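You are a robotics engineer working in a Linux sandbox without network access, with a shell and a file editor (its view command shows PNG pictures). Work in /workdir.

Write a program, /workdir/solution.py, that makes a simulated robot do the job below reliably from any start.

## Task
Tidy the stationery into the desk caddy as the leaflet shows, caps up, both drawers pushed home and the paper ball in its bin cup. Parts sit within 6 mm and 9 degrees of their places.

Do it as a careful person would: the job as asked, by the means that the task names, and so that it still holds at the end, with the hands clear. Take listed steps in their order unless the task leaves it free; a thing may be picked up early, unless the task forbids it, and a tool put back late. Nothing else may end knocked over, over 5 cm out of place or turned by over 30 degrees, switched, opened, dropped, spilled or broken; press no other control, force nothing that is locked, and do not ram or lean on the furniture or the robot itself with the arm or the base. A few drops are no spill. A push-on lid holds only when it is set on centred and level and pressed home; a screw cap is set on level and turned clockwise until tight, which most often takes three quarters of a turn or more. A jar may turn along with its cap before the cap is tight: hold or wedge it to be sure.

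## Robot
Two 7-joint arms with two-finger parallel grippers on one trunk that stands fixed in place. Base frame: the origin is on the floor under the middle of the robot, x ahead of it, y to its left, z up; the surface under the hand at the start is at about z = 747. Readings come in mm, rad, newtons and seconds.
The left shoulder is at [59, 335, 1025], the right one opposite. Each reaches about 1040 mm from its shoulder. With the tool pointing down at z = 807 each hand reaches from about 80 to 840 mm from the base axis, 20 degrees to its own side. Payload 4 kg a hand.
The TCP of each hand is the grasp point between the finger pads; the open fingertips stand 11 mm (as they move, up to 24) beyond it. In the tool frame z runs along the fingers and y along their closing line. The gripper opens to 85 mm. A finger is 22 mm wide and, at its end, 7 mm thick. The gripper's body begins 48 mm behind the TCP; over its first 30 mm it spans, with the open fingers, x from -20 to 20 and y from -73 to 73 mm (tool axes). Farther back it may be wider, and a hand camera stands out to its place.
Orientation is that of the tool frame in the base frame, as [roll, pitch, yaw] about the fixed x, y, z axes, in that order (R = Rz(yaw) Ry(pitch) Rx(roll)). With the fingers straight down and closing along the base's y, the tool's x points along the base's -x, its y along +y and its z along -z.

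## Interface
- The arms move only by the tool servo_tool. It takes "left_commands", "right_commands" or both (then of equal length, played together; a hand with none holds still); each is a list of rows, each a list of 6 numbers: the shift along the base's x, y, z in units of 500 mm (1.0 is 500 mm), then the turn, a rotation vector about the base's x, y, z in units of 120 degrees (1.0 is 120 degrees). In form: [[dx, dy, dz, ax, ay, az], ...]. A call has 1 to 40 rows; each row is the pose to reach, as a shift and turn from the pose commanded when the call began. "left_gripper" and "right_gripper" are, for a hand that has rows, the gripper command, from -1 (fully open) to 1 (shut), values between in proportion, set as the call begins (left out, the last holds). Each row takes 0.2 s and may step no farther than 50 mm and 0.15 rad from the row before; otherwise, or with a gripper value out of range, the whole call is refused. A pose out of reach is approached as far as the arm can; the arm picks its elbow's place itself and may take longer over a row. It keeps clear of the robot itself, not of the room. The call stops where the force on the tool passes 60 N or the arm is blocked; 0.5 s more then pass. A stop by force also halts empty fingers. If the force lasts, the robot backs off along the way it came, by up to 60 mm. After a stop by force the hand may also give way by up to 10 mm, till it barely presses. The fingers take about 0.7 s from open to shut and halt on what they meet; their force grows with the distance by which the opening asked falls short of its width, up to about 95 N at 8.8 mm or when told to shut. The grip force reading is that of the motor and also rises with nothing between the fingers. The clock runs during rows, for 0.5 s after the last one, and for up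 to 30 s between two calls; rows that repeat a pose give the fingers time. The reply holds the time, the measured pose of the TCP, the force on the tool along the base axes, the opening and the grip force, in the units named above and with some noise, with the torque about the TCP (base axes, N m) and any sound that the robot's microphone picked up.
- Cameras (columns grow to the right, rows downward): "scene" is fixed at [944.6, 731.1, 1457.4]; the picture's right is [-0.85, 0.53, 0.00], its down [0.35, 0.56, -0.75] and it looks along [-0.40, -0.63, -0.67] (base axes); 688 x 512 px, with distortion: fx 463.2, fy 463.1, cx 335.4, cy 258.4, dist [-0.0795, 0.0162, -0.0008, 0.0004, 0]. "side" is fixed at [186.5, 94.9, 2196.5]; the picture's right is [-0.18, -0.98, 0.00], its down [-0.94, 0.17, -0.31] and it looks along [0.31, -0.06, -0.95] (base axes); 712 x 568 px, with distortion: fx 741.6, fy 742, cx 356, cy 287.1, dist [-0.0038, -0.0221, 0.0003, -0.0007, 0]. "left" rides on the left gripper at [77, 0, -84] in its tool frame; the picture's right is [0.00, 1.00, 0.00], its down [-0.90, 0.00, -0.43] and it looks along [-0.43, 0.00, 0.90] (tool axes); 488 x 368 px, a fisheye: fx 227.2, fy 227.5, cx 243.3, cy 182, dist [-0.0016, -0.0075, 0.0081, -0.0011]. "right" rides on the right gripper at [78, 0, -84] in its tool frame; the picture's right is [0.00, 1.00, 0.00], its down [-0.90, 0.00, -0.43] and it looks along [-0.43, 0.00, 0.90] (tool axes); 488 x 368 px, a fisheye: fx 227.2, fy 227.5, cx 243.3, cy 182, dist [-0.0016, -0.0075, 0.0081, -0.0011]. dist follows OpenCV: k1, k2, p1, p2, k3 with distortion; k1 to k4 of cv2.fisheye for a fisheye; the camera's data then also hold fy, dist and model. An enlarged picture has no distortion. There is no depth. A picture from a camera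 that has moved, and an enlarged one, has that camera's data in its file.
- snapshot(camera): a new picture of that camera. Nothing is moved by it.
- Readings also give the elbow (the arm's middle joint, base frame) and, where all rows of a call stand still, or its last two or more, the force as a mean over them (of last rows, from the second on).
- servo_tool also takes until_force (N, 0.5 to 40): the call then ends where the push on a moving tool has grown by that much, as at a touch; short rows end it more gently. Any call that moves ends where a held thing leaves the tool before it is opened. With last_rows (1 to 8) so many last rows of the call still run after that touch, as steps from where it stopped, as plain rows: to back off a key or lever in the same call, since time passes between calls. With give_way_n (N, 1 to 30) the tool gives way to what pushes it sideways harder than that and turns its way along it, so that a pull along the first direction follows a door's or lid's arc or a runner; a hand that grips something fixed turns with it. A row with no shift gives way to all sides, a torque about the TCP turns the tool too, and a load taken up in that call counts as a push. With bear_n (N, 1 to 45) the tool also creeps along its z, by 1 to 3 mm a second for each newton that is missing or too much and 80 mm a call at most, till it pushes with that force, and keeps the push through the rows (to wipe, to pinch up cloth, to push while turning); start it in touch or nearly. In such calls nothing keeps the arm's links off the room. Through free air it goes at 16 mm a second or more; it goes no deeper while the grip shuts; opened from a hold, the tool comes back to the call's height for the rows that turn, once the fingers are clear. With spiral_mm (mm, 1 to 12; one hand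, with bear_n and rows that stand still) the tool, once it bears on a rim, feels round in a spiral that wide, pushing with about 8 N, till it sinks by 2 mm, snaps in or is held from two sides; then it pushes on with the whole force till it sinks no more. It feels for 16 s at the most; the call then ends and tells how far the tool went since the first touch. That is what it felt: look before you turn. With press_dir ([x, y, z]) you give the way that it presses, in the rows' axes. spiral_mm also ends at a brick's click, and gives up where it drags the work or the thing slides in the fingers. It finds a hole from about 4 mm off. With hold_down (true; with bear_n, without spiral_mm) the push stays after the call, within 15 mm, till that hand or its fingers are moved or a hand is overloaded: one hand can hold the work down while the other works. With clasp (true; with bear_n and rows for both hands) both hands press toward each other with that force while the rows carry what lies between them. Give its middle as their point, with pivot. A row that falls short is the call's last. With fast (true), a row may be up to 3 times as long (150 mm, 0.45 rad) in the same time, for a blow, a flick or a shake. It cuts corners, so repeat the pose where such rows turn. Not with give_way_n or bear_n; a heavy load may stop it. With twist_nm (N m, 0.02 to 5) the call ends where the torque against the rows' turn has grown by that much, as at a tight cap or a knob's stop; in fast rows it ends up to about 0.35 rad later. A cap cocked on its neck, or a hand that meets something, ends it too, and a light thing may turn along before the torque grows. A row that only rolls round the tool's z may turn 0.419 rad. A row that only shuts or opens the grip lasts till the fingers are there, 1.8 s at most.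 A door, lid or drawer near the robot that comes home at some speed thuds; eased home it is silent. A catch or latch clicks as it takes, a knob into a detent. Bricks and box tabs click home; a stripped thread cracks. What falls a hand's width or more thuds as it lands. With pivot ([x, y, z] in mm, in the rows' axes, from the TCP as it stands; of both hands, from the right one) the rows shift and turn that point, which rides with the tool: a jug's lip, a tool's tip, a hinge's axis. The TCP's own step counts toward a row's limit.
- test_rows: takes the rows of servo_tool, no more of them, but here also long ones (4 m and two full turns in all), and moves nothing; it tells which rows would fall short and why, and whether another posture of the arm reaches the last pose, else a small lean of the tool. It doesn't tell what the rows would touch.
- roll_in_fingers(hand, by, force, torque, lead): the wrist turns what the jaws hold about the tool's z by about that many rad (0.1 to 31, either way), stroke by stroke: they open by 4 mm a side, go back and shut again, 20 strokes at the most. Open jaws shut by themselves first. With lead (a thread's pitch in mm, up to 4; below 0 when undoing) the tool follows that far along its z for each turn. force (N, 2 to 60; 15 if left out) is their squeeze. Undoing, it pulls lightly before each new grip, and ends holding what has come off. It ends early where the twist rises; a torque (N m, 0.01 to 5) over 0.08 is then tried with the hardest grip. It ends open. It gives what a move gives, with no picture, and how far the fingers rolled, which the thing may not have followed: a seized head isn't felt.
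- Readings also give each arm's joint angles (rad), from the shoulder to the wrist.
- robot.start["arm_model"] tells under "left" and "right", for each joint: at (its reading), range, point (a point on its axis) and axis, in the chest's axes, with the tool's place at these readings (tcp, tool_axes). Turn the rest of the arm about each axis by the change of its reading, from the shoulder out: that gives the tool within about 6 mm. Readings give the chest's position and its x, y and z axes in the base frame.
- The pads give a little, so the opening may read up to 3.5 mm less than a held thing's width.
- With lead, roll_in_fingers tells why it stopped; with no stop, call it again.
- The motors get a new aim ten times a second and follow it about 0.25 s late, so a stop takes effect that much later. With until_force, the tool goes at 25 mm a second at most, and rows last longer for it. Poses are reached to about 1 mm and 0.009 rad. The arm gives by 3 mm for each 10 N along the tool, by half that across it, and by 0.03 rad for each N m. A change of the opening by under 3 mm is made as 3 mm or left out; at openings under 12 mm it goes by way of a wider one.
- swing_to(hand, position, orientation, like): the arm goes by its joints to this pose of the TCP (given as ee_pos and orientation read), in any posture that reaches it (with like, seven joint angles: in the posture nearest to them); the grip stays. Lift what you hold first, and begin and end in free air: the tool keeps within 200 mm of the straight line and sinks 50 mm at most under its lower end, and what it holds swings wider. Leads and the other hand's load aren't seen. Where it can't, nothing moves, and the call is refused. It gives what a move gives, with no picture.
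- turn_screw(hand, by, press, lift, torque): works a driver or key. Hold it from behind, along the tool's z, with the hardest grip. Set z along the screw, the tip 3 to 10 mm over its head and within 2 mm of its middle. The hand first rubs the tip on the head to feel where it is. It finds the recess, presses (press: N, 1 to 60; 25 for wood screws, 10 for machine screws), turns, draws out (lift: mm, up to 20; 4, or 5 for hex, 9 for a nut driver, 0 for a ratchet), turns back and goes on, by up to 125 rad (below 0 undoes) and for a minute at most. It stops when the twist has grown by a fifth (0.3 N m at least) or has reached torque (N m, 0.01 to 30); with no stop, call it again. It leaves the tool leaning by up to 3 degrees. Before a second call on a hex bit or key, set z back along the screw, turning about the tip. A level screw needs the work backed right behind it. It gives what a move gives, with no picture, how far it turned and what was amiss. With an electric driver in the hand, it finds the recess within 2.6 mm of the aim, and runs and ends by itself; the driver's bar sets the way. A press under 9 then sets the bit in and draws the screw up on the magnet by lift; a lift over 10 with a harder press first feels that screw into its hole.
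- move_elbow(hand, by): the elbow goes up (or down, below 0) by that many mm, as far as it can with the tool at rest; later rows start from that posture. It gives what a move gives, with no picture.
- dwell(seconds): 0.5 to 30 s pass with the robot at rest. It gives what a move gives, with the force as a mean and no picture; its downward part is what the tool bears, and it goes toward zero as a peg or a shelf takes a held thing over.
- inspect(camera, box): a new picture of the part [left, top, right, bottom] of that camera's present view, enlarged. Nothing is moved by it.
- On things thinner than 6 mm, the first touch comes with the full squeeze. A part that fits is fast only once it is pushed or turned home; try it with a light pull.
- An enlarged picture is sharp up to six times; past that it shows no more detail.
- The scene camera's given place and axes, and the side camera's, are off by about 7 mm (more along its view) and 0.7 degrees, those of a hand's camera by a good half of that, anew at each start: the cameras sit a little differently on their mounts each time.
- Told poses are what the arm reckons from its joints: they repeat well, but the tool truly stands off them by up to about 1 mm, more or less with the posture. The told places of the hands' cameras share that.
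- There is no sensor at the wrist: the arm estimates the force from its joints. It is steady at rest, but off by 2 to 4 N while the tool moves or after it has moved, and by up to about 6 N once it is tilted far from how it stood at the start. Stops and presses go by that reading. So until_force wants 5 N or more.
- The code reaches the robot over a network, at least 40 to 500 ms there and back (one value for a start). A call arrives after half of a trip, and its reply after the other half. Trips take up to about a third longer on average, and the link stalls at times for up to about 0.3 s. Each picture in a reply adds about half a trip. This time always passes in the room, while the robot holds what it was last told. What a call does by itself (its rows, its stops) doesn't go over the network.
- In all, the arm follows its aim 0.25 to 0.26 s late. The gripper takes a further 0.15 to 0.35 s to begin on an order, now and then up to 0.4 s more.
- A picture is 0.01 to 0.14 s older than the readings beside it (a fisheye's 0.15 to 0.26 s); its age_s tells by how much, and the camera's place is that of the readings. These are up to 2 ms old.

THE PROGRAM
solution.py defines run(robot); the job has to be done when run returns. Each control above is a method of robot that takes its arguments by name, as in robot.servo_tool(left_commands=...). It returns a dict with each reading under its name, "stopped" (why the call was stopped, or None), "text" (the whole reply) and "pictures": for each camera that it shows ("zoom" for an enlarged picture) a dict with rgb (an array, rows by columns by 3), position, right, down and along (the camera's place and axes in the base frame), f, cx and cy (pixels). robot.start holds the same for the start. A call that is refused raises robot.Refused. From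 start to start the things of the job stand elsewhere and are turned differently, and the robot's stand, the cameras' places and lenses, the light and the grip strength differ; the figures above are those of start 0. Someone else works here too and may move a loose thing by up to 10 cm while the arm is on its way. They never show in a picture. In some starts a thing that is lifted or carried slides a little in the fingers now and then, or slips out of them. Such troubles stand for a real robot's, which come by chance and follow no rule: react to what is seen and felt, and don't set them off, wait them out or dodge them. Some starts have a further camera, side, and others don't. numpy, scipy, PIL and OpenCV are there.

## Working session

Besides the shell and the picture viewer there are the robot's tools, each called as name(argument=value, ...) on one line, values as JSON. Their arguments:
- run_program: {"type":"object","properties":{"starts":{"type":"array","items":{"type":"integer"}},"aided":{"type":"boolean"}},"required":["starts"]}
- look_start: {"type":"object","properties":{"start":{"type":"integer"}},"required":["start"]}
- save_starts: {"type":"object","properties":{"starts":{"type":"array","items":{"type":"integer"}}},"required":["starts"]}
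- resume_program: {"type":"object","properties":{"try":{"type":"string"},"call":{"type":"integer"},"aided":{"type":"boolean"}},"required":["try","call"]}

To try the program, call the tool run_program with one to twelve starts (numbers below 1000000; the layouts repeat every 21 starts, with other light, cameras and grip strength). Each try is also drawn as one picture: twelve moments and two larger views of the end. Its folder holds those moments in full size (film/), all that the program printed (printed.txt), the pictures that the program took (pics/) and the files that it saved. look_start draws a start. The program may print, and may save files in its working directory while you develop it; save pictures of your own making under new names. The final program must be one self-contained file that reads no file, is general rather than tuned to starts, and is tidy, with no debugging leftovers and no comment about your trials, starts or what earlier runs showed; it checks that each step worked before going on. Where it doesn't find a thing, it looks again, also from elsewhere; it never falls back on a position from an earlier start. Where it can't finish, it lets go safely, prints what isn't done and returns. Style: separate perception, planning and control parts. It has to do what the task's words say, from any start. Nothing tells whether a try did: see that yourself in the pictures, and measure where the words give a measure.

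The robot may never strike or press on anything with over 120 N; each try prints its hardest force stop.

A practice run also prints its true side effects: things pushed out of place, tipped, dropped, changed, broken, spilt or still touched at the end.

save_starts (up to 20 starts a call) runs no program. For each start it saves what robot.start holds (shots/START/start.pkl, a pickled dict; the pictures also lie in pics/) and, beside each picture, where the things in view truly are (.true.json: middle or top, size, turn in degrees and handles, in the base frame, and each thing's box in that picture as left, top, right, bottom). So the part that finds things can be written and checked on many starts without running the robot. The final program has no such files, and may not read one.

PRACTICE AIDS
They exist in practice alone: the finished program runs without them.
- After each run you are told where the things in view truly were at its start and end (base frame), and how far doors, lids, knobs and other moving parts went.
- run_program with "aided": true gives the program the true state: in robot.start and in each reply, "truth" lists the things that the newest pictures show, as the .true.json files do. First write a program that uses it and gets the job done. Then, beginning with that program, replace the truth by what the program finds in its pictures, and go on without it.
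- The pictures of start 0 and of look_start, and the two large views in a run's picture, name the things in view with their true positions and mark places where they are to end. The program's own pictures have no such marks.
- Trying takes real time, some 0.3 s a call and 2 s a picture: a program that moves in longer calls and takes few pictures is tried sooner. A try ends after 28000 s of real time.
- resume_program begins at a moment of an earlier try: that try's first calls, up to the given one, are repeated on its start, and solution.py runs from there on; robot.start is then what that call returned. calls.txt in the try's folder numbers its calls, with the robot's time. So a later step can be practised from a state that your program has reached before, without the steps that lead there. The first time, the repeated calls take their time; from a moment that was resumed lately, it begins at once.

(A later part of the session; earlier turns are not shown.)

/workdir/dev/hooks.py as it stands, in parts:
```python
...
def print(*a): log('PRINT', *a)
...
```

View /workdir/my/a.png

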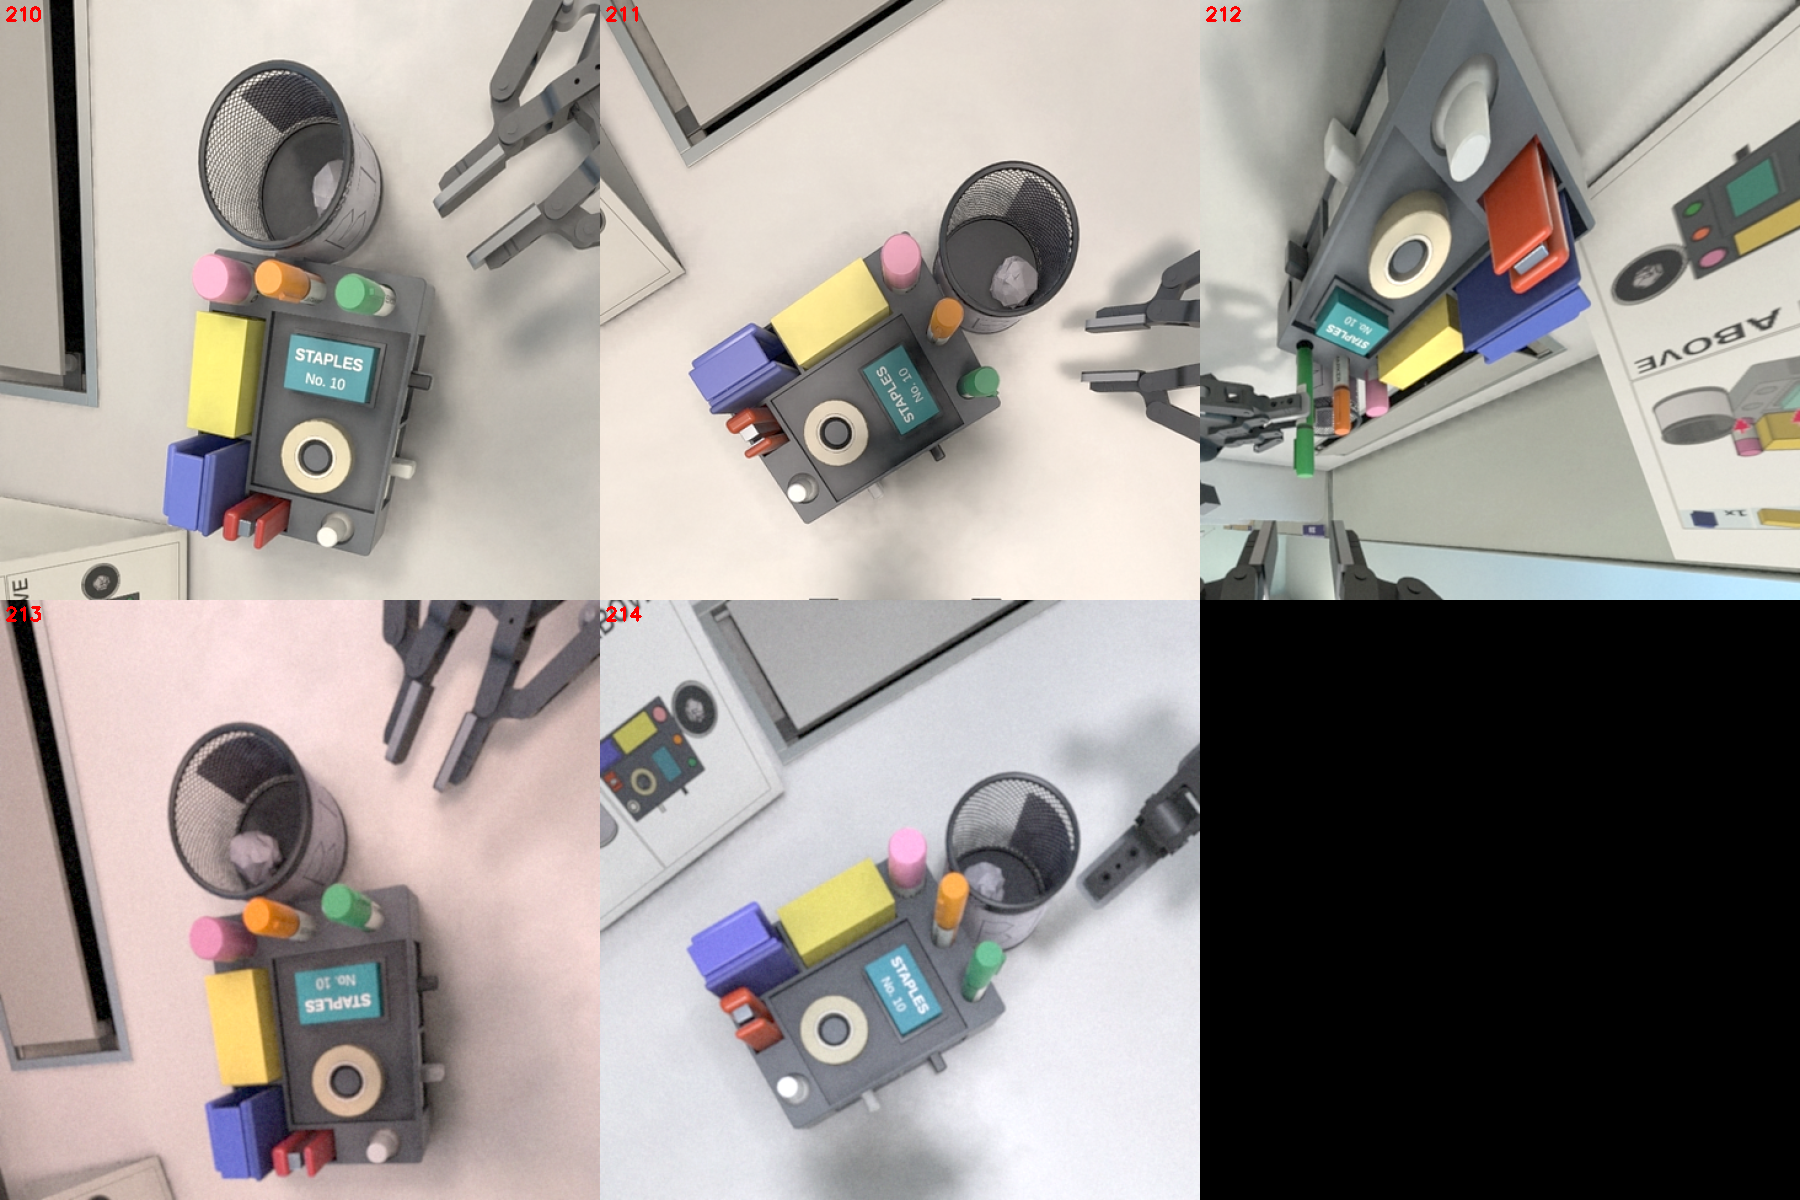

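```bash
cd /workdir && cat src/70_scout.py
```

```text
# ======================================================================================
# The job
# ======================================================================================

class Scout:
    """Moves the hand cameras about to find the things and to keep the beliefs about them true."""

    SURE = 0.45     # the grade from which a thing counts as found
    LEAD = 0.07     # by so much of a grade a pose is clearly better than another
    UPSET = 0.12    # and by so much it overturns what is believed
    GONE = 0.28     # the support under which a thing isn't where it is expected
    SEARCH_ORDER = ("punch", "stapler", "memo block", "staple box", "paste stick", "green marker", "orange marker",
                    "black drawer", "tape", "grey drawer", "correction fluid", "paper ball")
    AREA = np.array([(300, -720), (980, 700)])
    # Where each hand surveys its half of the desk from: how far ahead and out (mm), and its tilt (degrees).
    STATIONS = ((480, 80, 15), (720, 80, 28), (720, 240, 28), (720, 400, 28), (480, 400, 15), (480, 240, 15))

    def __init__(self, hands, mover, desk):
        self.hands, self.mover, self.desk = hands, mover, desk
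        self.outlooks = itertools.cycle(((0, 480), (-50, 420), (30, 450)))

    def look(self, points, sought, wish, sides=SIDES, distances=(230, 300, 400), staying=0.0):
        sides = [side for side in sides if not self.mover.holds(side)]
        return self.hands.zoom(self.mover.face(points, sought, wish, sides, distances, staying), points)

    def survey(self):
        """Overlapping views of the desk from above, each time from other places."""
        views, (ahead, height) = [], next(self.outlooks)
        for side in (side for side in SIDES if not self.mover.holds(side)):
            arm = self.hands.arms[side]
            for x, y, tilt in self.STATIONS:
                axes = turn(EX, arm.outward * y / 2700) @ turn(EY, ahead / height - np.radians(tilt)) @ DOWNWARD
                eye = np.array([x + ahead, arm.outward * y, self.desk.level + height])
                self.mover.go(side, [frame(axes, eye - axes @ arm.camera[:3, 3])])
                views.append(self.hands.picture(side, (144, 10, 344, 210), height + 20))
        return views

    def explore(self):
        """Finds the leaflet, the caddy and the parts, and how the cameras truly sit."""
        desk, tiles = self.desk, self.survey()
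        for camera in self.hands.cameras.values():
            camera.white = np.median([view.image[::8, ::8] for view in tiles if view.camera is camera], (0, 1, 2))
        desk.leaflet = find_leaflet(tiles, desk.level)
        self.find_caddy(tiles)
        desk.fence([desk.caddy], 120)
        self.calibrate()
        desk.leaflet = find_leaflet(tiles, desk.level)
        parts, grades = sorted(desk.parts, key=lambda part: self.SEARCH_ORDER.index(part.kind.name)), {}
        for part in parts:
            part.scale = desk.caddy.scale
            for grades[part], part.pose in next(self.candidates(part, tiles, self.AREA))[:1]:
                part.known = True
            dev_note('tiles', part, round(grades.get(part, 0), 2))  #DEV
        doubtful = [part for part in parts if grades.get(part, 0) < 0.6 or part.kind.name in self.SEARCH_ORDER[-2:]]
        desk.fence([desk.caddy, *(part for part in parts if part not in doubtful)], 120)
        for part in doubtful:
            if not (part.known and self.examine(part)):
                self.search(part, tiles, self.AREA)
        desk.fence([desk.caddy, *desk.loose()])

    def find_caddy(self, tiles):
        desk, ranked = self.desk, []
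        for pose in sightings(desk.caddy, tiles, desk.leaflet, *self.AREA, desk.level, [EZ])[:3]:
            guess = Thing(desk.caddy.kind, pose)
            views = [view for view in tiles if view.shows(guess.middle[None], desk.leaflet)[0]]
            fit([guess], views, {guess: doubt(10, (0.5, 0.5, 3), 0.03)} | fresh_errors(views, 2, 0.3),
                desk.leaflet, (8, 5, 3, 1.5))
            ranked.append((grade(guess, views, desk.leaflet), guess))
            fresh_errors(views)
        dev_note('caddy', None, [round(c[0], 2) for c in ranked])  #DEV
        if not ranked:
            raise Setback("the caddy isn't to be seen")
        best = best_first(ranked)[0][1]
        desk.caddy.pose, desk.caddy.scale = best.pose, best.scale
        desk.caddy.known = desk.caddy.oriented = True

    def calibrate(self):
        """Measures the caddy, the desk's height and the cameras' mounts together, from widely differing views."""
        desk, caddy, views = self.desk, self.desk.caddy, []
        for side in SIDES[::-1]:
            own = []
            for distances in ((330, 400), (450, 520), (300, 360), (380, 480)):
                own.append(self.look(caddy.outside(), [caddy], unlike(own, caddy.middle), [side], distances, 9))
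            self.mover.park(side, caddy.pose)
            views += own
        score = fit_mounts(caddy, views, desk.leaflet)
        dev_note('calibrated', caddy, round(score, 2), caddy.pose[2, 3].round(1), [step_between(np.eye(4), c.pose) * [1, 1, 1, 57, 57, 57] for c in self.hands.cameras.values()])  #DEV
        dev_show('cal', [caddy], views, desk.leaflet)  #DEV
        if score < 0.5:
            for camera in self.hands.cameras.values():
                camera.pose = np.eye(4)
            raise Setback("the views of the caddy don't agree")
        desk.level = apply(caddy.pose, grid((-85, 85), (-65, 65), [0]) * caddy.scale)[:, 2].min()

    def others(self, thing):
        """The solids that may hide a thing."""
        return self.desk.solids(thing, grow=0.5)

    def rank(self, thing, poses, views, reaches=(4, 2, 1, 0.5), measure=grade):
        """Each pose of a resting thing fitted to the views, with its grade, the best first."""
        others, level, ranked = self.others(thing), self.desk.level, []
        for pose in poses:
            guess = Thing(thing.kind, pose, thing.scale)
            seen = views if len(views) < 5 else best_views(guess.middle, views, others, 4)
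            propped = self.desk.props(thing, pose)
            if not (propped or guess.askew or thing is self.desk.caddy):
                guess.pose = guess.turned(aligning(guess.upward, EZ))
            if guess.bottom < level - 2.5:
                guess.pose = shifted(guess.pose, (level - guess.bottom) * EZ)
            lift, tilt = (1.5, 2.0) if propped else (0.7, 0.2)
            likely = doubt(5, 6) if guess.askew else doubt((5, 5, lift), (tilt, tilt, 6))
            fit([guess], seen, {guess: likely} | fresh_errors(seen), others, reaches)
            ranked.append((measure(guess, seen, others), guess.pose))
            fresh_errors(seen)
        return best_first(ranked)

    def guesses(self, thing, views, area):
        """Batches of likely poses: flat on the desk, the usual side up first; any way up; flat on the caddy."""
        desk, others, ups = self.desk, self.others(thing), thing.kind.ups
        yield sightings(thing, views, others, *area, desk.level, ups[:1])
        if thing is not desk.caddy:
            yield sightings(thing, views, others, *area, desk.level, ups[1:])
            yield tumbles(thing, views, others, desk.room, *np.c_[area, (desk.level, desk.level + 140)])
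            top = np.clip(np.array(desk.caddy.solids().bounds())[:, :2], *area)
            for height in (CADDY_TOP, TRAY, FLOOR):
                yield sightings(thing, views, others, *top, desk.level + height * thing.scale, ups)

    def candidates(self, thing, views, area):
        """Batches of graded poses at which a thing may rest, neither afloat nor inside another thing."""
        for poses in self.guesses(thing, views, area):
            yield [entry for entry in self.rank(thing, poses, views, (4, 2, 1.2)) if self.desk.bears(thing, entry[1])]

    def examine(self, thing):
        """Looks closely at a resting thing, settles its pose and which way round it lies; gives whether it is there."""
        wish = unlike([], thing.middle) if thing.oriented else broadside(thing, [])
        views = [self.look(thing.outside(8), [thing], wish)]
        while True:
            wish = unlike(views, thing.middle) if thing.oriented or len(views) == 1 else broadside(thing, views)
            views.append(self.look(thing.outside(8), [thing], wish, staying=0 if thing.oriented else 9))
            ranked = (self.track if thing.oriented else self.orient)(thing, views)
            best, thing.pose = ranked[0]
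            rivals = [score for score, pose in ranked if likeness_gap(thing, pose, thing.pose)[1] > 90]
            dev_note('examine', thing, thing.oriented, [round(c, 2) for c in [best, *rivals[:5]]], round(np.degrees(np.arccos(thing.pose[2, 2].clip(-1, 1)))))  #DEV
            clear = best > max(self.SURE, max(rivals, default=0) + self.LEAD)
            if clear and not thing.strayed and self.belied(thing, views):
                thing.oriented, thing.strayed = False, True
            elif clear or len(views) >= 4 or best < 0.6 * self.SURE:
                dev_show('examine', [thing], views, self.others(thing))  #DEV
                thing.known = thing.oriented = best > self.SURE
                thing.strayed &= not thing.known
                return thing.known

    def track(self, thing, views):
        """A resting thing's pose fitted to the views, even if it has been shoved a little, with its support."""
        ranked = self.rank(thing, [thing.pose], views, measure=support)
        if ranked[0][0] < 0.65:
            ranked += self.rank(thing, [thing.pose], views, (1.5, 0.8, 0.5), support)
            ranked += self.rank(thing, shoves(thing, views), views, measure=support)
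        return best_first(ranked)[:1]

    def orient(self, thing, views):
        """Graded poses for the ways round that a resting thing may lie, all tried at the place that fits best.

        Of two ways that look alike the upright one comes first. The ball's looking dim in its cup is allowed for.
        """
        if thing.kind.crumpled and self.desk.at_home(thing):
            return [(1.6 * score, pose) for score, pose in self.rank(thing, [thing.pose, *shoves(thing, views)], views)]
        if self.desk.in_bay(thing):
            return self.rank(thing, thing.nearby(turning=False), views)
        thing.pose = self.rank(thing, thing.nearby(), views)[0][1]
        ranked = self.rank(thing, thing.nearby(), views)
        return best_first((score - 0.04 * (pose[2, 2] < -0.5), pose) for score, pose in ranked)

    def belied(self, thing, views):
        """Whether the views show a part lying another way round than it is believed to."""
        if thing.kind.reversible or thing is self.desk.caddy:
            return False
        rival, pose = self.rank(thing, thing.half_turns(), views)[0]
        alike = [back for back in Thing(thing.kind, pose, thing.scale).half_turns()
                 if likeness_gap(thing, back, thing.pose)[1] < 90]
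        believed = self.rank(thing, [thing.pose, *alike], views)[0][0]
        dev_note('belied', None, thing.kind.name, round(believed, 2), round(rival, 2))  #DEV
        return rival > max(believed + self.UPSET, self.SURE)

    def search(self, thing, views, area):
        """Examines the poses that the views suggest, the convincing ones at once; gives whether the thing is found."""
        last, ranked = thing.pose, []
        thing.known = thing.oriented = False
        dev_search(self, thing, views, area)  #DEV

        def confirmed(pose):
            thing.pose, thing.known = pose, True
            if not self.examine(thing):
                thing.pose = last
            return thing.known

        for batch in self.candidates(thing, views, area):
            dev_note('search', None, thing.kind.name, [(round(c[0], 2), Thing(thing.kind, c[1]).middle.round(), round(np.degrees(np.arccos(c[1][2, 2].clip(-1, 1))))) for c in batch[:3]])  #DEV
            if batch and batch[0][0] > 0.7 and confirmed(batch.pop(0)[1]):
                return True
            ranked += [entry for entry in batch if entry[0] > 0.2]
        entered = [pose for _, pose in self.rank(thing, self.desk.entries(thing), views)[:1]]
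        return any(map(confirmed, entered + distinct(thing, best_first(ranked))))

    def find(self, thing):
        """Finds a thing that isn't where it was thought to be: near there first, then anywhere."""
        if thing.strayed:
            place, reach = np.r_[thing.middle[:2], self.desk.level + 15], 100 + min(thing.radius, 60)
            points, views = place + reach * grid((-1, 0, 1), (-1, 0, 1), [0]), []
            for _ in range(3):
                wish = from_above(unlike(views, place))
                views.append(self.look(points, [self.desk.caddy], wish, distances=(390, 450), staying=9 * len(views)))
            if self.search(thing, views, np.array([place[:2] - reach, place[:2] + reach])):
                return
        if not self.search(thing, self.survey(), self.AREA):
            thing.strayed = False
            raise Setback(f"the {thing.kind.name} isn't to be seen")

    def locate(self, thing):
        """Makes sure of a resting thing's pose, seeking it if it has gone."""
        if thing.known and not self.examine(thing):
            thing.lose()
        if not thing.known:
            self.find(thing)
        if thing is self.desk.caddy:
            self.desk.follow_caddy()

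    def recall(self):
        """Finds again whatever has strayed."""
        for thing in [self.desk.caddy, *self.desk.parts]:
            if thing.strayed:
                self.locate(thing)

    def glance(self, thing, side):
        """A resting thing's pose as one camera sees it from where it is; None if the thing isn't there."""
        view = self.hands.zoom(side, thing.outside(6))
        score, pose = self.rank(thing, [thing.pose], [view], (3, 1.5, 0.8), support)[0]
        distance, angle = likeness_gap(thing, pose, thing.pose)
        dev_note('glance', thing, round(score, 2), round(distance, 1), round(angle, 1))  #DEV
        dev_show('glance', [Thing(thing.kind, pose, thing.scale)], [view], self.others(thing))  #DEV
        return pose if score > self.GONE and distance < 2.5 + 4 * score and angle < 6 else None

    def audit(self, part):
        """Checks those things round a part and round the caddy that the cameras can see from where they are."""
        desk = self.desk
        for thing in [desk.caddy, *desk.loose()]:
            near = min(np.linalg.norm(thing.middle - site.middle) for site in (part, desk.caddy)) < 260
            sides = [side for side in SIDES if self.mover.unseen(side, thing.outside(3), thing) < 0.3]
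            if thing is not part and near and sides and all(self.glance(thing, side) is None for side in sides):
                self.locate(thing)

    def widened(self, view, wanted=True):
        """A view just taken and, if wanted, one of the whole caddy from the same place."""
        return [view, self.hands.zoom(view.camera.side, self.desk.caddy.outside())] if wanted else [view]

    def measure_held(self, watches=0, caddy=False):
        """Measures how the part sits in the hand, by its own camera and by so many views of the other one.

        With `caddy`, the caddy is measured in the same views. Gives how far the part had slid (mm, degrees).
        """
        hands, desk, hold = self.hands, self.desk, self.mover.hold
        part, tool = hold.part, hands.pose(hold.side)
        things = [part, desk.caddy] if caddy else [part]
        points = np.r_[part.outside(3), desk.mouth(part)] if caddy else part.outside(8)
        views = self.widened(hands.zoom(hold.side, points), caddy)
        wish, staying = across_grip(tool, views[0].eye - points.mean(0)), -0.4
        for _ in range(watches):
            views += self.widened(self.look(points, [part], wish, staying=staying), caddy)
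            wish, staying = unlike(views[-1:], points.mean(0)), 9

        def fitted(thing, pose, others, credit=0):
            for each in things:
                each.pose = pose if each is thing else others[each]
            doubts = fresh_errors(views)
            if not part.kind.crumpled:
                doubts[part] = doubt((3, 0.5, 3), (0.6, 4, 0.6), axes=tool[:3, :3])
            if caddy:
                doubts[desk.caddy] = doubt((1.5, 1.5, 0.3), (0.05, 0.05, 0.5))
            fit(things, views, doubts, desk.solids(*things), (3, 1.5, 0.8, 0.5))
            return support(thing, views, self.others(thing), prior=(credit, 14)), thing.pose

        def settle(thing, expected, rivals):
            """Fits a thing where it is expected and, if that isn't convincing, at rival poses; gives the support."""
            before = {each: each.pose for each in things}
            score, pose = fitted(thing, expected, before, 9)
            if score > 0.6 or thing.kind.crumpled:
                return score
            thing.pose = expected
            ranked = [(score + 0.05, pose), *(fitted(thing, rival, before) for rival in rivals())]
            return fitted(thing, best_first(ranked)[0][1], before)[0]

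        expected = tool @ hold.inside
        play = 15 if caddy and desk.offset(part)[0] < part.kind.depth * part.scale - 20 else 90
        settle(part, expected, lambda: slips(part, tool, views, play))
        caddy_gone = caddy and settle(desk.caddy, desk.caddy.pose, lambda: shoves(desk.caddy, views)) < self.GONE
        hold.inside = inverse(tool) @ part.pose
        desk.follow_caddy()
        dev_note('held', part, round(support(part, views, self.others(part)), 2), step_between(expected, part.pose) * [1, 1, 1, 57, 57, 57], caddy and round(support(desk.caddy, views, self.others(desk.caddy)), 2))  #DEV
        dev_show('held', things, views, desk.solids(*things))  #DEV
        self.mover.check_hold()
        if caddy_gone:
            desk.caddy.strayed = True
            raise Setback("the caddy isn't where it was")
        return likeness_gap(part, expected, part.pose)

    def measure_drawer(self, drawer):
        """Measures a drawer in its bay together with the caddy."""
        desk, points = self.desk, self.desk.mouth(drawer)
        views = self.widened(self.look(points, [drawer], along_axis(desk.caddy.pose[:3, 0], 55)))
        views += self.widened(self.look(points, [drawer], unlike(views, points.mean(0))))
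        doubts = {drawer: doubt((0.6, 3, 0.4), (0.4, 0.3, 0.6), axes=desk.caddy.pose[:3, :3]),
                  desk.caddy: doubt((2, 2, 0.3), (0.05, 0.05, 1))} | fresh_errors(views)
        fit([drawer, desk.caddy], views, doubts, desk.solids(drawer, desk.caddy), (4, 2, 1, 0.5))
        desk.settle(drawer)
        desk.follow_caddy()
        dev_note('drawer', drawer, np.round(desk.offset(drawer), 1), round(support(drawer, views, self.others(drawer)), 2))  #DEV
        dev_show('drawer', [drawer, desk.caddy], views, desk.solids(drawer, desk.caddy))  #DEV

    def review(self):
        """Looks over the caddy once more; a part that has left its place no longer counts as put away."""
        desk, caddy = self.desk, self.desk.caddy
        self.locate(caddy)
        points, views = np.r_[caddy.outside(), caddy.middle + [80 * EZ]], []
        for _ in range(3):
            wish = from_above(unlike(views, caddy.middle))
            views.append(self.look(points, [caddy, *desk.parts], wish, distances=(400,)))
        for part in (part for part in desk.parts if part.seated):
            if part.kind.slides:
                self.measure_drawer(part)
                continue
            score, pose = self.rank(part, [part.pose], views, (3, 1.5, 0.8), support)[0]
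            dev_note('review', part, round(score, 2), np.round(likeness_gap(part, pose, part.pose), 1))  #DEV
            if score < self.SURE or likeness_gap(part, pose, part.pose)[0] > 3:
                self.locate(part)
                desk.settle(part)
        dev_show('review', desk.parts, views, caddy.solids())  #DEV
```

```bash
cd /workdir && python3 - <<'EOF'
L=[l.split() for l in open('keep/053_start215/calls.txt')]
s=''
for i,l in enumerate(L):
    if i%100==0: s+=f'\n{l[0]:>5} {l[1]:>7} '
    s+={'swing_to':'w','servo_tool':'S','inspect':'i','dwell':'.'}.get(l[3],'?')
print(s)
EOF
ls keep/053_start215/pics | wc -l; ls keep/053_start215/pics | tail -4; cat dev/sheet.py; cat dev/lib.py; sed -n 1,200p dev/hooks.py | cut -c1-200
```

```text
    1     3.1 wwww.iw.iw.iw.iww.iw.iww.iw.iw.iw.iwww.iw.iw.iww.iwww.iw.iwwwww.iww.iw.iww.iwwww.iwww.iwww.iww.iwww.
  101   217.1 iwwwww.iww.iwwwww.iiww.iiiiw.iwwww.iSww.iSS.S.S.iww.iiSSSSSwwwwwww.iSS.S.iwwS.iiwwwww.iiS.iiiiS.iiii
  201   384.6 S.iiiiSS.iiiiSSSSwSSSSSww.iiww.iiwww.iww.iiiiiiSw.iww.iSwwwS.iSS.S.iww.iwww.iSSSSSSww.iSS.S.iwwwS.ii
  301   548.0 wwww.iiS.iiiiS.iiiiS.iiiiSS.iiiiSSSwSSSSSwww.iiwww.iiww.iwww.iiiiiiiiw.iSSSwwwwwww.iSS.S.iwwS.iiwwww
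  401   694.1 w.iiS.iiiiS.iiiiSSS.iiwww.iww.iiiiiiSwwwwwww.iSS.S.iwwS.iiwwwwww.iiS.iiiiS.iiiiSSSS.iiwww.iSwww.iiiS
  501   828.2 wwwwwww.iSS.S.iwwwwS.iiwww.iiS.iiiiS.iiiiSS.iiiiSS.iiww.iww.iiiSwww.iSS.S.iwwwww.iiwwwww.iiS.iiiiS.i
  601   981.9 iiiSS.iiiiSS.iiww.iww.iiiiSwwwwwww.iSS.S.iwS.iiwwwww.iiS.iiiiSSwS.iiiiS.iiiiS.iiiiSS.iiiiSS.iiiww.iS
  701  1109.9 wwwwww.iSS.S.iwwS.iiwwwww.iiS.iiiiS.iiiiSS.iiiiSS.iiwwww.iww.iSww.iSS.S.iw.SSww.iw.iw.iww.iww.iiww.i
  801  1292.9 iSw.iSS.S.iSSSSw.iw.iw.iw.iww.iiww.iiSw.iSS.S.iSSSSw.iw.iw.iw.iww.iiww.iiSw.iSS.S.iSSSSw.iw.iw.iww.i
  901  1454.8 ww.iiiSwwwww.iSS.S.iSSSSw.iw.iw.iww.iwww.iiww.iSw.iSS.S.iSSS.iSw.iw.iww.iww.iiwww.iSwww.iSS.S.iSSSSw
 1001  1629.4 .iw.iw.iww.iwww.iiww.iSw.iSS.S.iSSSSw.iw.iw.iww.iwww.iww.iwww.iSwwwwww.iSS.S.S.iwww.iiwwww.iiS.iiiiS
 1101  1801.1 .iiiiSS.iiiiSS.iiw.iww.iSwwwww.iSS.S.iwwwS.iiwwwww.iiS.iiiiS.iiiiSS.iiiiSS.iiww.iw.iSwwwwww.iSS.S.iw
 1201  1949.3 wwS.iiww.iiS.iiiiS.iiiiSS.iiiiSS.iiSw.iw.iwww.iiiwwww.iiwww.iiwwww.iiwwww.iiw.iw.iiiiiww.iwww.iSwwww
 1301  2097.2 ww.iSS.S.iSSSSw.iw.iw.iww.iww.iiwww.iSwww.iSS.S.iSSSSw.iw.iw.iww.iwww.iiww.iiSww.iSS.S.iSSSSw.iw.iw.
 1401  2268.2 iww.iwww.iiww.iiSww.iSS.S.iSSSSw.iw.iw.iwww.iww.iwwww.iiww.iSww.iSS.S.iSSSSw.iw.iw.iww.iww.iiwww.iSw
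 1501  2457.3 ww.iSS.S.iSSSSw.iw.iw.iww.iwww.iiww.iiSww.iSS.S.iSSSSw.iw.iw.iwww.iww.iwwww.iiww.iSww.iSS.S.iSSSSw.i
 1601  2633.5 w.iw.iww.iwww.iw.iww.iiww.iiw.iiww.iiwww.iiwww.iiw.iww.iiSww.iSS.S.iSSSSw.iw.iw.iww.iww.iiiSwww.iSS.
 1701  2795.8 S.iSSSSw.iw.iw.iwww.iww.iiww.iSw.iSS.S.iSSSSw.iw.iw.iwww.iww.iiww.iSw.iSS.S.iSSSSw.iw.iw.iww.iwww.ii
 1801  2964.8 ww.iiSww.iSS.S.iSSSSw.iw.iw.iwww.iww.iwwww.iiww.iSww.iSS.S.iSSSSw.iw.iw.iww.iwww.iiww.iSw.iSS.S.iSSS
 1901  3151.2 Sw.iw.iw.iww.iwww.iiww.iSw.iSS.S.iSSSSw.iw.iw.iww.iww.iw.iww.iiww.iiw.iiww.iiwww.iiwww.iiwwwww
1196
991_zoom.json
991_zoom.png
995_zoom.json
995_zoom.png
import cv2,numpy as np,glob,sys
def sheet(files,out,cols=3,scale=1.0,gain=True,label=True):
    ims=[]
    for f in files:
        i=cv2.imread(f) if isinstance(f,str) else f
        if gain:
            i=np.clip(255*(i/np.percentile(i,99.5))**0.75,0,255).astype(np.uint8)
        if scale!=1: i=cv2.resize(i,None,fx=scale,fy=scale,interpolation=cv2.INTER_CUBIC if scale>1 else cv2.INTER_AREA)
        if label and isinstance(f,str): cv2.putText(i,f.split('/')[-1][:-4],(3,14),0,0.5,(0,255,255),1)
        ims.append(i)
    H=max(i.shape[0] for i in ims);W=max(i.shape[1] for i in ims)
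    ims=[cv2.copyMakeBorder(i,0,H-i.shape[0],0,W-i.shape[1],0) for i in ims]
    while len(ims)%cols: ims.append(ims[0]*0)
    cv2.imwrite(out,np.vstack([np.hstack(ims[k:k+cols]) for k in range(0,len(ims),cols)]))
if __name__=='__main__':
    sheet(sys.argv[4:],sys.argv[1],int(sys.argv[2]),float(sys.argv[3]))
import sys,glob,pickle,os,time
sys.path.insert(0,'/workdir/dev')
_parts=sorted(glob.glob('/workdir/src/*.py'))
for _p in _parts: exec(compile(open(_p).read(),_p,'exec'))
np.set_printoptions(precision=2,suppress=True,linewidth=170)
def draw(view,things,others=Solids(),k=1,gain=True):
    im=view.image[:,:,::-1].copy()
    if gain: im=255*(im/np.percentile(im,99.5)).clip(0,1)**0.7
    im=cv2.resize(im.astype(np.uint8),None,fx=k,fy=k,interpolation=cv2.INTER_CUBIC)
    for t in things:
        m=Match(t,view,sum((u.solids(1.0) for u in things if u is not t),others),3)
        if not len(m.points): continue
        near=(m.strength*np.exp(-0.5*(m.offsets/np.maximum(1,.45*m.fineness)[:,None])**2)).max(1)
        for p,n in zip(m.pixels,near): cv2.circle(im,tuple(int(round(x*16)) for x in (p+.5)*k-.5),14,(0,255,0) if n>0.4 else (0,0,255),-1,cv2.LINE_AA,4)
    return im
def fitdims(build,x0,things,views,doubts,prior=2.0,rounds=(3,2,1.2,.8,.5,.5),free=None):
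    """alternate pose fits and Gauss-Newton on the shape's dimensions (dict name->value)"""
    x=dict(x0); names=[n for n in x if free is None or n in free]
    cols={};count=len(names)
    for u,d in doubts.items(): cols[u]=slice(count,count+d.shape[1]); count+=d.shape[1]
    change=np.zeros(count)
    for reach in rounds:
      for it in range(3):
        sh=build(x); alts=[build({**x,n:x[n]+1e-4}) for n in names]
        N=np.eye(count); b=-change.copy()
        for t in things:
          t.shape=sh
          for v in views:
            w=max(.7,.5*reach*v.focal/v.project(t.pose[:3,3])[1]); m=Match(t,v,Solids(),2.5*w)
            if len(m.points)<4: continue
            world,miss,wt=m.pull(w); g=m.gradient(world); rows=np.zeros((len(world),count))
            for u,blk in _effects(m,world):
                if u in doubts: rows[:,cols[u]]=blk@doubts[u]
            for i,a in enumerate(alts):
                if len(a.edges)!=len(sh.edges): continue
                t.shape=a; p=outline(t,v.pose[:3,3])[0][m.index]; t.shape=sh
                rows[:,i]=np.sum(g*((p-m.points)@t.pose[:3,:3].T*t.scale),1)/1e-4*prior
            wt=wt/(0.5+w**2+(0.4*m.fineness)**2); N+=rows.T@(rows*wt[:,None]); b+=rows.T@(wt*miss)
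        st=np.linalg.solve(N,b); change+=st
        for i,n in enumerate(names): x[n]+=st[i]*prior
        for u,d in doubts.items():
            mv=d@st[cols[u]]; u.pose,u.scale=nudged(u.pose,mv[:6]),u.scale*(1+mv[6])
    for t in things: t.shape=build(x)
    sd=np.sqrt(np.diag(np.linalg.inv(N)))[:len(names)]*prior
    print(' '.join(f'{n}={x[n]:.2f}'+(f'(±{e:.1f})' if e>0.15 else '') for n,e in zip(names,sd)))
    return x
class T0(Unknown):
    def __init__(s,shape,pose,scale): Unknown.__init__(s,pose,scale); s.shape=shape
    def solids(s,grow=0.): return s.shape.solids.placed(s.pose,s.scale,grow)
NOBALLS=np.zeros((0,4))
# ---- development hooks ----
import pickle, time, os, builtins, traceback
np.set_printoptions(precision=2, suppress=True, linewidth=200)
cv2.setNumThreads(1)
_D = dict(f=None, calls=0, truth={}, shown=0, t0=time.time(), job=None, sim=0)
def log(*a):
    a = [str(x).replace('np.float64', '').replace('array', '') for x in a]
    if _D['f'] is None: _D['f'] = open('log.txt', 'w')
    builtins.print(f"{_D['calls']:4d} {_D['sim']:6.0f}", *a, file=_D['f'], flush=True)
def dev_reply(hands, control, args):
    _D['calls'] += 1; r = hands.reading; _D['sim'] = r['time_s']
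    side = args.get('hand') or next((s for s in SIDES if s + '_commands' in args), None)
    if side is None: return
    if 'hand' in args:
        log('   swing', side[0], np.array(r[side + '_ee_pos']), 'qerr', round(np.abs(hands.joints(side) - args['like']).max(), 2), 'perr', round(np.linalg.norm(np.subtract(args['position'], r[side + '
    else:
        rows = args[side + '_commands']
        log('   line ', side[0], len(rows), np.array(rows[-1][:3]) * 500, np.array(r[side + '_ee_pos']), 'F', r[side + '_wrist_force'], 'w', r[side + '_gripper_width'], r[side + '_finger_force'],
            round(42.5 * (1 - args[side + '_gripper']), 1) if side + '_gripper' in args else '', r['stopped'] or '')
    for key in r:
        if 'sound' in key or 'heard' in key: log('   SOUND', key, r[key])
def print(*a): log('PRINT', *a)
_NAMES = {'desk caddy': 'caddy', 'pocket punch': 'punch', 'pocket stapler': 'stapler', 'sticky tape': 'tape', 'clip drawer': 'drawer', 'board marker': 'marker'}
def dev_refused(hands, args, why):
    log('REFUSED', why, args.get('hand'), args.get('position'), np.array(args.get('like', [])), {s: hands.joints(s) for s in SIDES})
def dev_picture(reply):
    _D['calls'] += 1
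    if reply.get('truth'): _D['now'] = reply['truth']
    for t in reply.get('truth') or []: _D['truth'].setdefault(_NAMES.get(t['name'], t['name']), []).append(t)
def dev_error(thing):
    name = thing.kind.name.split()[-1] if thing.kind.name.split()[-1] in ('drawer', 'marker') else thing.kind.name
    T = [t for t in _D.get('now', []) if _NAMES.get(t['name'], t['name']) == name] or _D['truth'].get(name, [])[-4:]
    if not T: return ''
    low, high = thing.shape.solids.bounds(); c = apply(thing.pose, [(low + high) / 2 * thing.scale])[0]
    t = min(T, key=lambda t: np.linalg.norm(c - t['centre']))
    yaw = np.degrees(np.arctan2(thing.pose[1, 0], thing.pose[0, 0]))
    return f"| err {c - t['centre']} dyaw {(yaw - t['yaw'] + 180) % 360 - 180:.0f} tilt {t['tilt']}" + (f" s {thing.scale:.4f}/{t['size'][0] / 263.5:.3f} foot {t['foot_top_z'][0]}" if name == 'caddy' 
def dev_note(tag, thing, *a):
    log(tag, thing.kind.name if thing else '', *a, dev_error(thing) if thing else '')
def dev_plan(part, reaches, cost):
    log('plan', part.kind.name, round(cost, 1), ' > '.join(f"{r.side[0]}{np.degrees(np.arccos(-r.tool[2, 2])):.0f}/w{r.width:.0f}@{r.tool[:3, 3].round()}" + (f'out{r.stop.out}' if r.stop.out is not No
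def dev_draw(view, things, others):
    im = view.image[:, :, ::-1].copy()
    im = (255 * (im / np.percentile(im, 99.5)).clip(0, 1) ** 0.7).astype(np.uint8)
    for t in things:
        m = Match(t, view, sum((u.solids(1.0) for u in things if u is not t), others), 3)
        if not len(m.points): continue
        near = (m.strength * np.exp(-0.5 * (m.offsets / np.maximum(1, t.shape.slack * m.fineness)[:, None]) ** 2)).max(1)
        for p, n in zip(m.pixels, near): cv2.circle(im, tuple(int(round(x * 16)) for x in p), 14, (0, 255, 0) if n > 0.4 else (0, 0, 255), -1, cv2.LINE_AA, 4)
    return cv2.resize(im, (488, 488))
def dev_show(tag, things, views, others):
    ims = [dev_draw(v, things, others) for v in views]
    while len(ims) > 4 and len(ims) % 4: ims.append(0 * ims[0])
    cv2.imwrite(f"v{_D['calls']:04d}_{tag}.jpg", np.vstack([np.hstack(ims[i:i + 4]) for i in range(0, len(ims), 4)]), [cv2.IMWRITE_JPEG_QUALITY, 88])
def dev_search(scout, thing, views, area):
    if not CONFIG.get('save'): return
    d = scout.desk
    pickle.dump(dict(name=thing.kind.name, area=area, truth=_D.get('now'), level=d.level, leaflet=(d.leaflet.poses, d.leaflet.halves, d.leaflet.rounds),
        things=[(t.pose, t.scale, t.known, t.stowed, t.oriented) for t in [d.caddy] + d.parts],
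        views=[dict(image=v.image.astype(np.float16), focal=v.focal, centre=v.centre, told=v.told, tool=v.tool, balls=v.balls, grain=v.grain, shrink=v.shrink, size=v.size, cam=(v.camera.pose, v.camera
def dev_skip(part): return part.kind.name not in CONFIG.get('only', [part.kind.name])
def dev_checkpoint(job, part):
    d = job.desk
    st = dict(things=[(t.pose, t.scale, t.known, t.stowed, t.oriented) for t in [d.caddy] + d.parts], level=d.level, ground=d.ground, calls=_D['calls'],
              leaflet=(d.leaflet.poses, d.leaflet.halves, d.leaflet.rounds), cams={s: (c.pose, c.white) for s, c in job.hands.cameras.items()},
              pictures={s: {k: (v if k != 'rgb' else v[:, :, :1] * 0) for k, v in job.hands.lenses[s].items()} for s in SIDES},
              start={k: v for k, v in _D['start'].items() if k not in ('pictures', 'text', 'truth')})
    pickle.dump(st, open(f"state{_D['calls']:04d}.pkl", 'wb')); log('CHECKPOINT', part.kind.name, f"rt {time.time() - _D['t0']:.0f} cpu {time.process_time():.0f}")
def dev_resume(job):
    st = _D.get('state')
    if not st: return False
    d = job.desk
    for t, v in zip([d.caddy] + d.parts, st['things']): t.pose, t.scale, t.known, t.stowed, t.oriented = v
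    d.level, d.ground, d.leaflet = st['level'], st['ground'], Solids(*st['leaflet']); d.fence([type('T', (), dict(middle=np.r_[g, d.level])) for g in st['ground']])
    for s, c in job.hands.cameras.items(): c.pose, c.white = st['cams'][s]
    job.hands.reading = _D['reading']; job.hands.aims = {s: job.hands.pose(s) for s in SIDES}; _D['calls'] = st['calls']
    return True
_run = run
def run(robot):
    _D['start'] = robot.start
    if robot.start['time_s'] > 0 and CONFIG.get('state'):
        st = _D['state'] = pickle.load(open(CONFIG['state'], 'rb')); _D['reading'] = robot.start
        class Proxy:
            start = dict(st['start'], pictures=st['pictures'])
            def __getattr__(self, name): return getattr(_D['robot'], name)
        _D['robot'] = robot; _D['start'] = Proxy.start; robot = Proxy()
    try: CONFIG.get('main', _run)(robot)
    except Exception: log(traceback.format_exc()); builtins.print(traceback.format_exc()[-600:])
    log('END', __import__('resource').getrusage(0).ru_maxrss // 1000, 'MB', f"rt {time.time() - _D['t0']:.0f} cpu {time.process_time():.0f}")
```

```bash
cd /workdir && ls keep/053_start215/pics | grep png | sort -n | awk -F_ '$1>=765 && $1<=850' | tr '\n' ' '; F=$(ls keep/053_start215/pics | grep png | sort -n | awk -F_ '$1>=765 && $1<=845 {print "keep/053_start215/pics/"$0}'); python3 dev/sheet.py my/a.png 6 0.5 $F; python3 -c "
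import cv2; print(cv2.imread('my/a.png').shape)"
```

```text
767_zoom.png 772_zoom.png 773_zoom.png 780_zoom.png 781_zoom.png 784_zoom.png 785_zoom.png 786_zoom.png 787_zoom.png 790_zoom.png 791_zoom.png 792_zoom.png 793_zoom.png 797_zoom.png 798_zoom.png 799_zoom.png 800_zoom.png 805_zoom.png 806_zoom.png 812_zoom.png 816_zoom.png 821_zoom.png 827_zoom.png 835_zoom.png 839_zoom.png 842_zoom.png 846_zoom.png 850_zoom.png (1220, 1464, 3)
```

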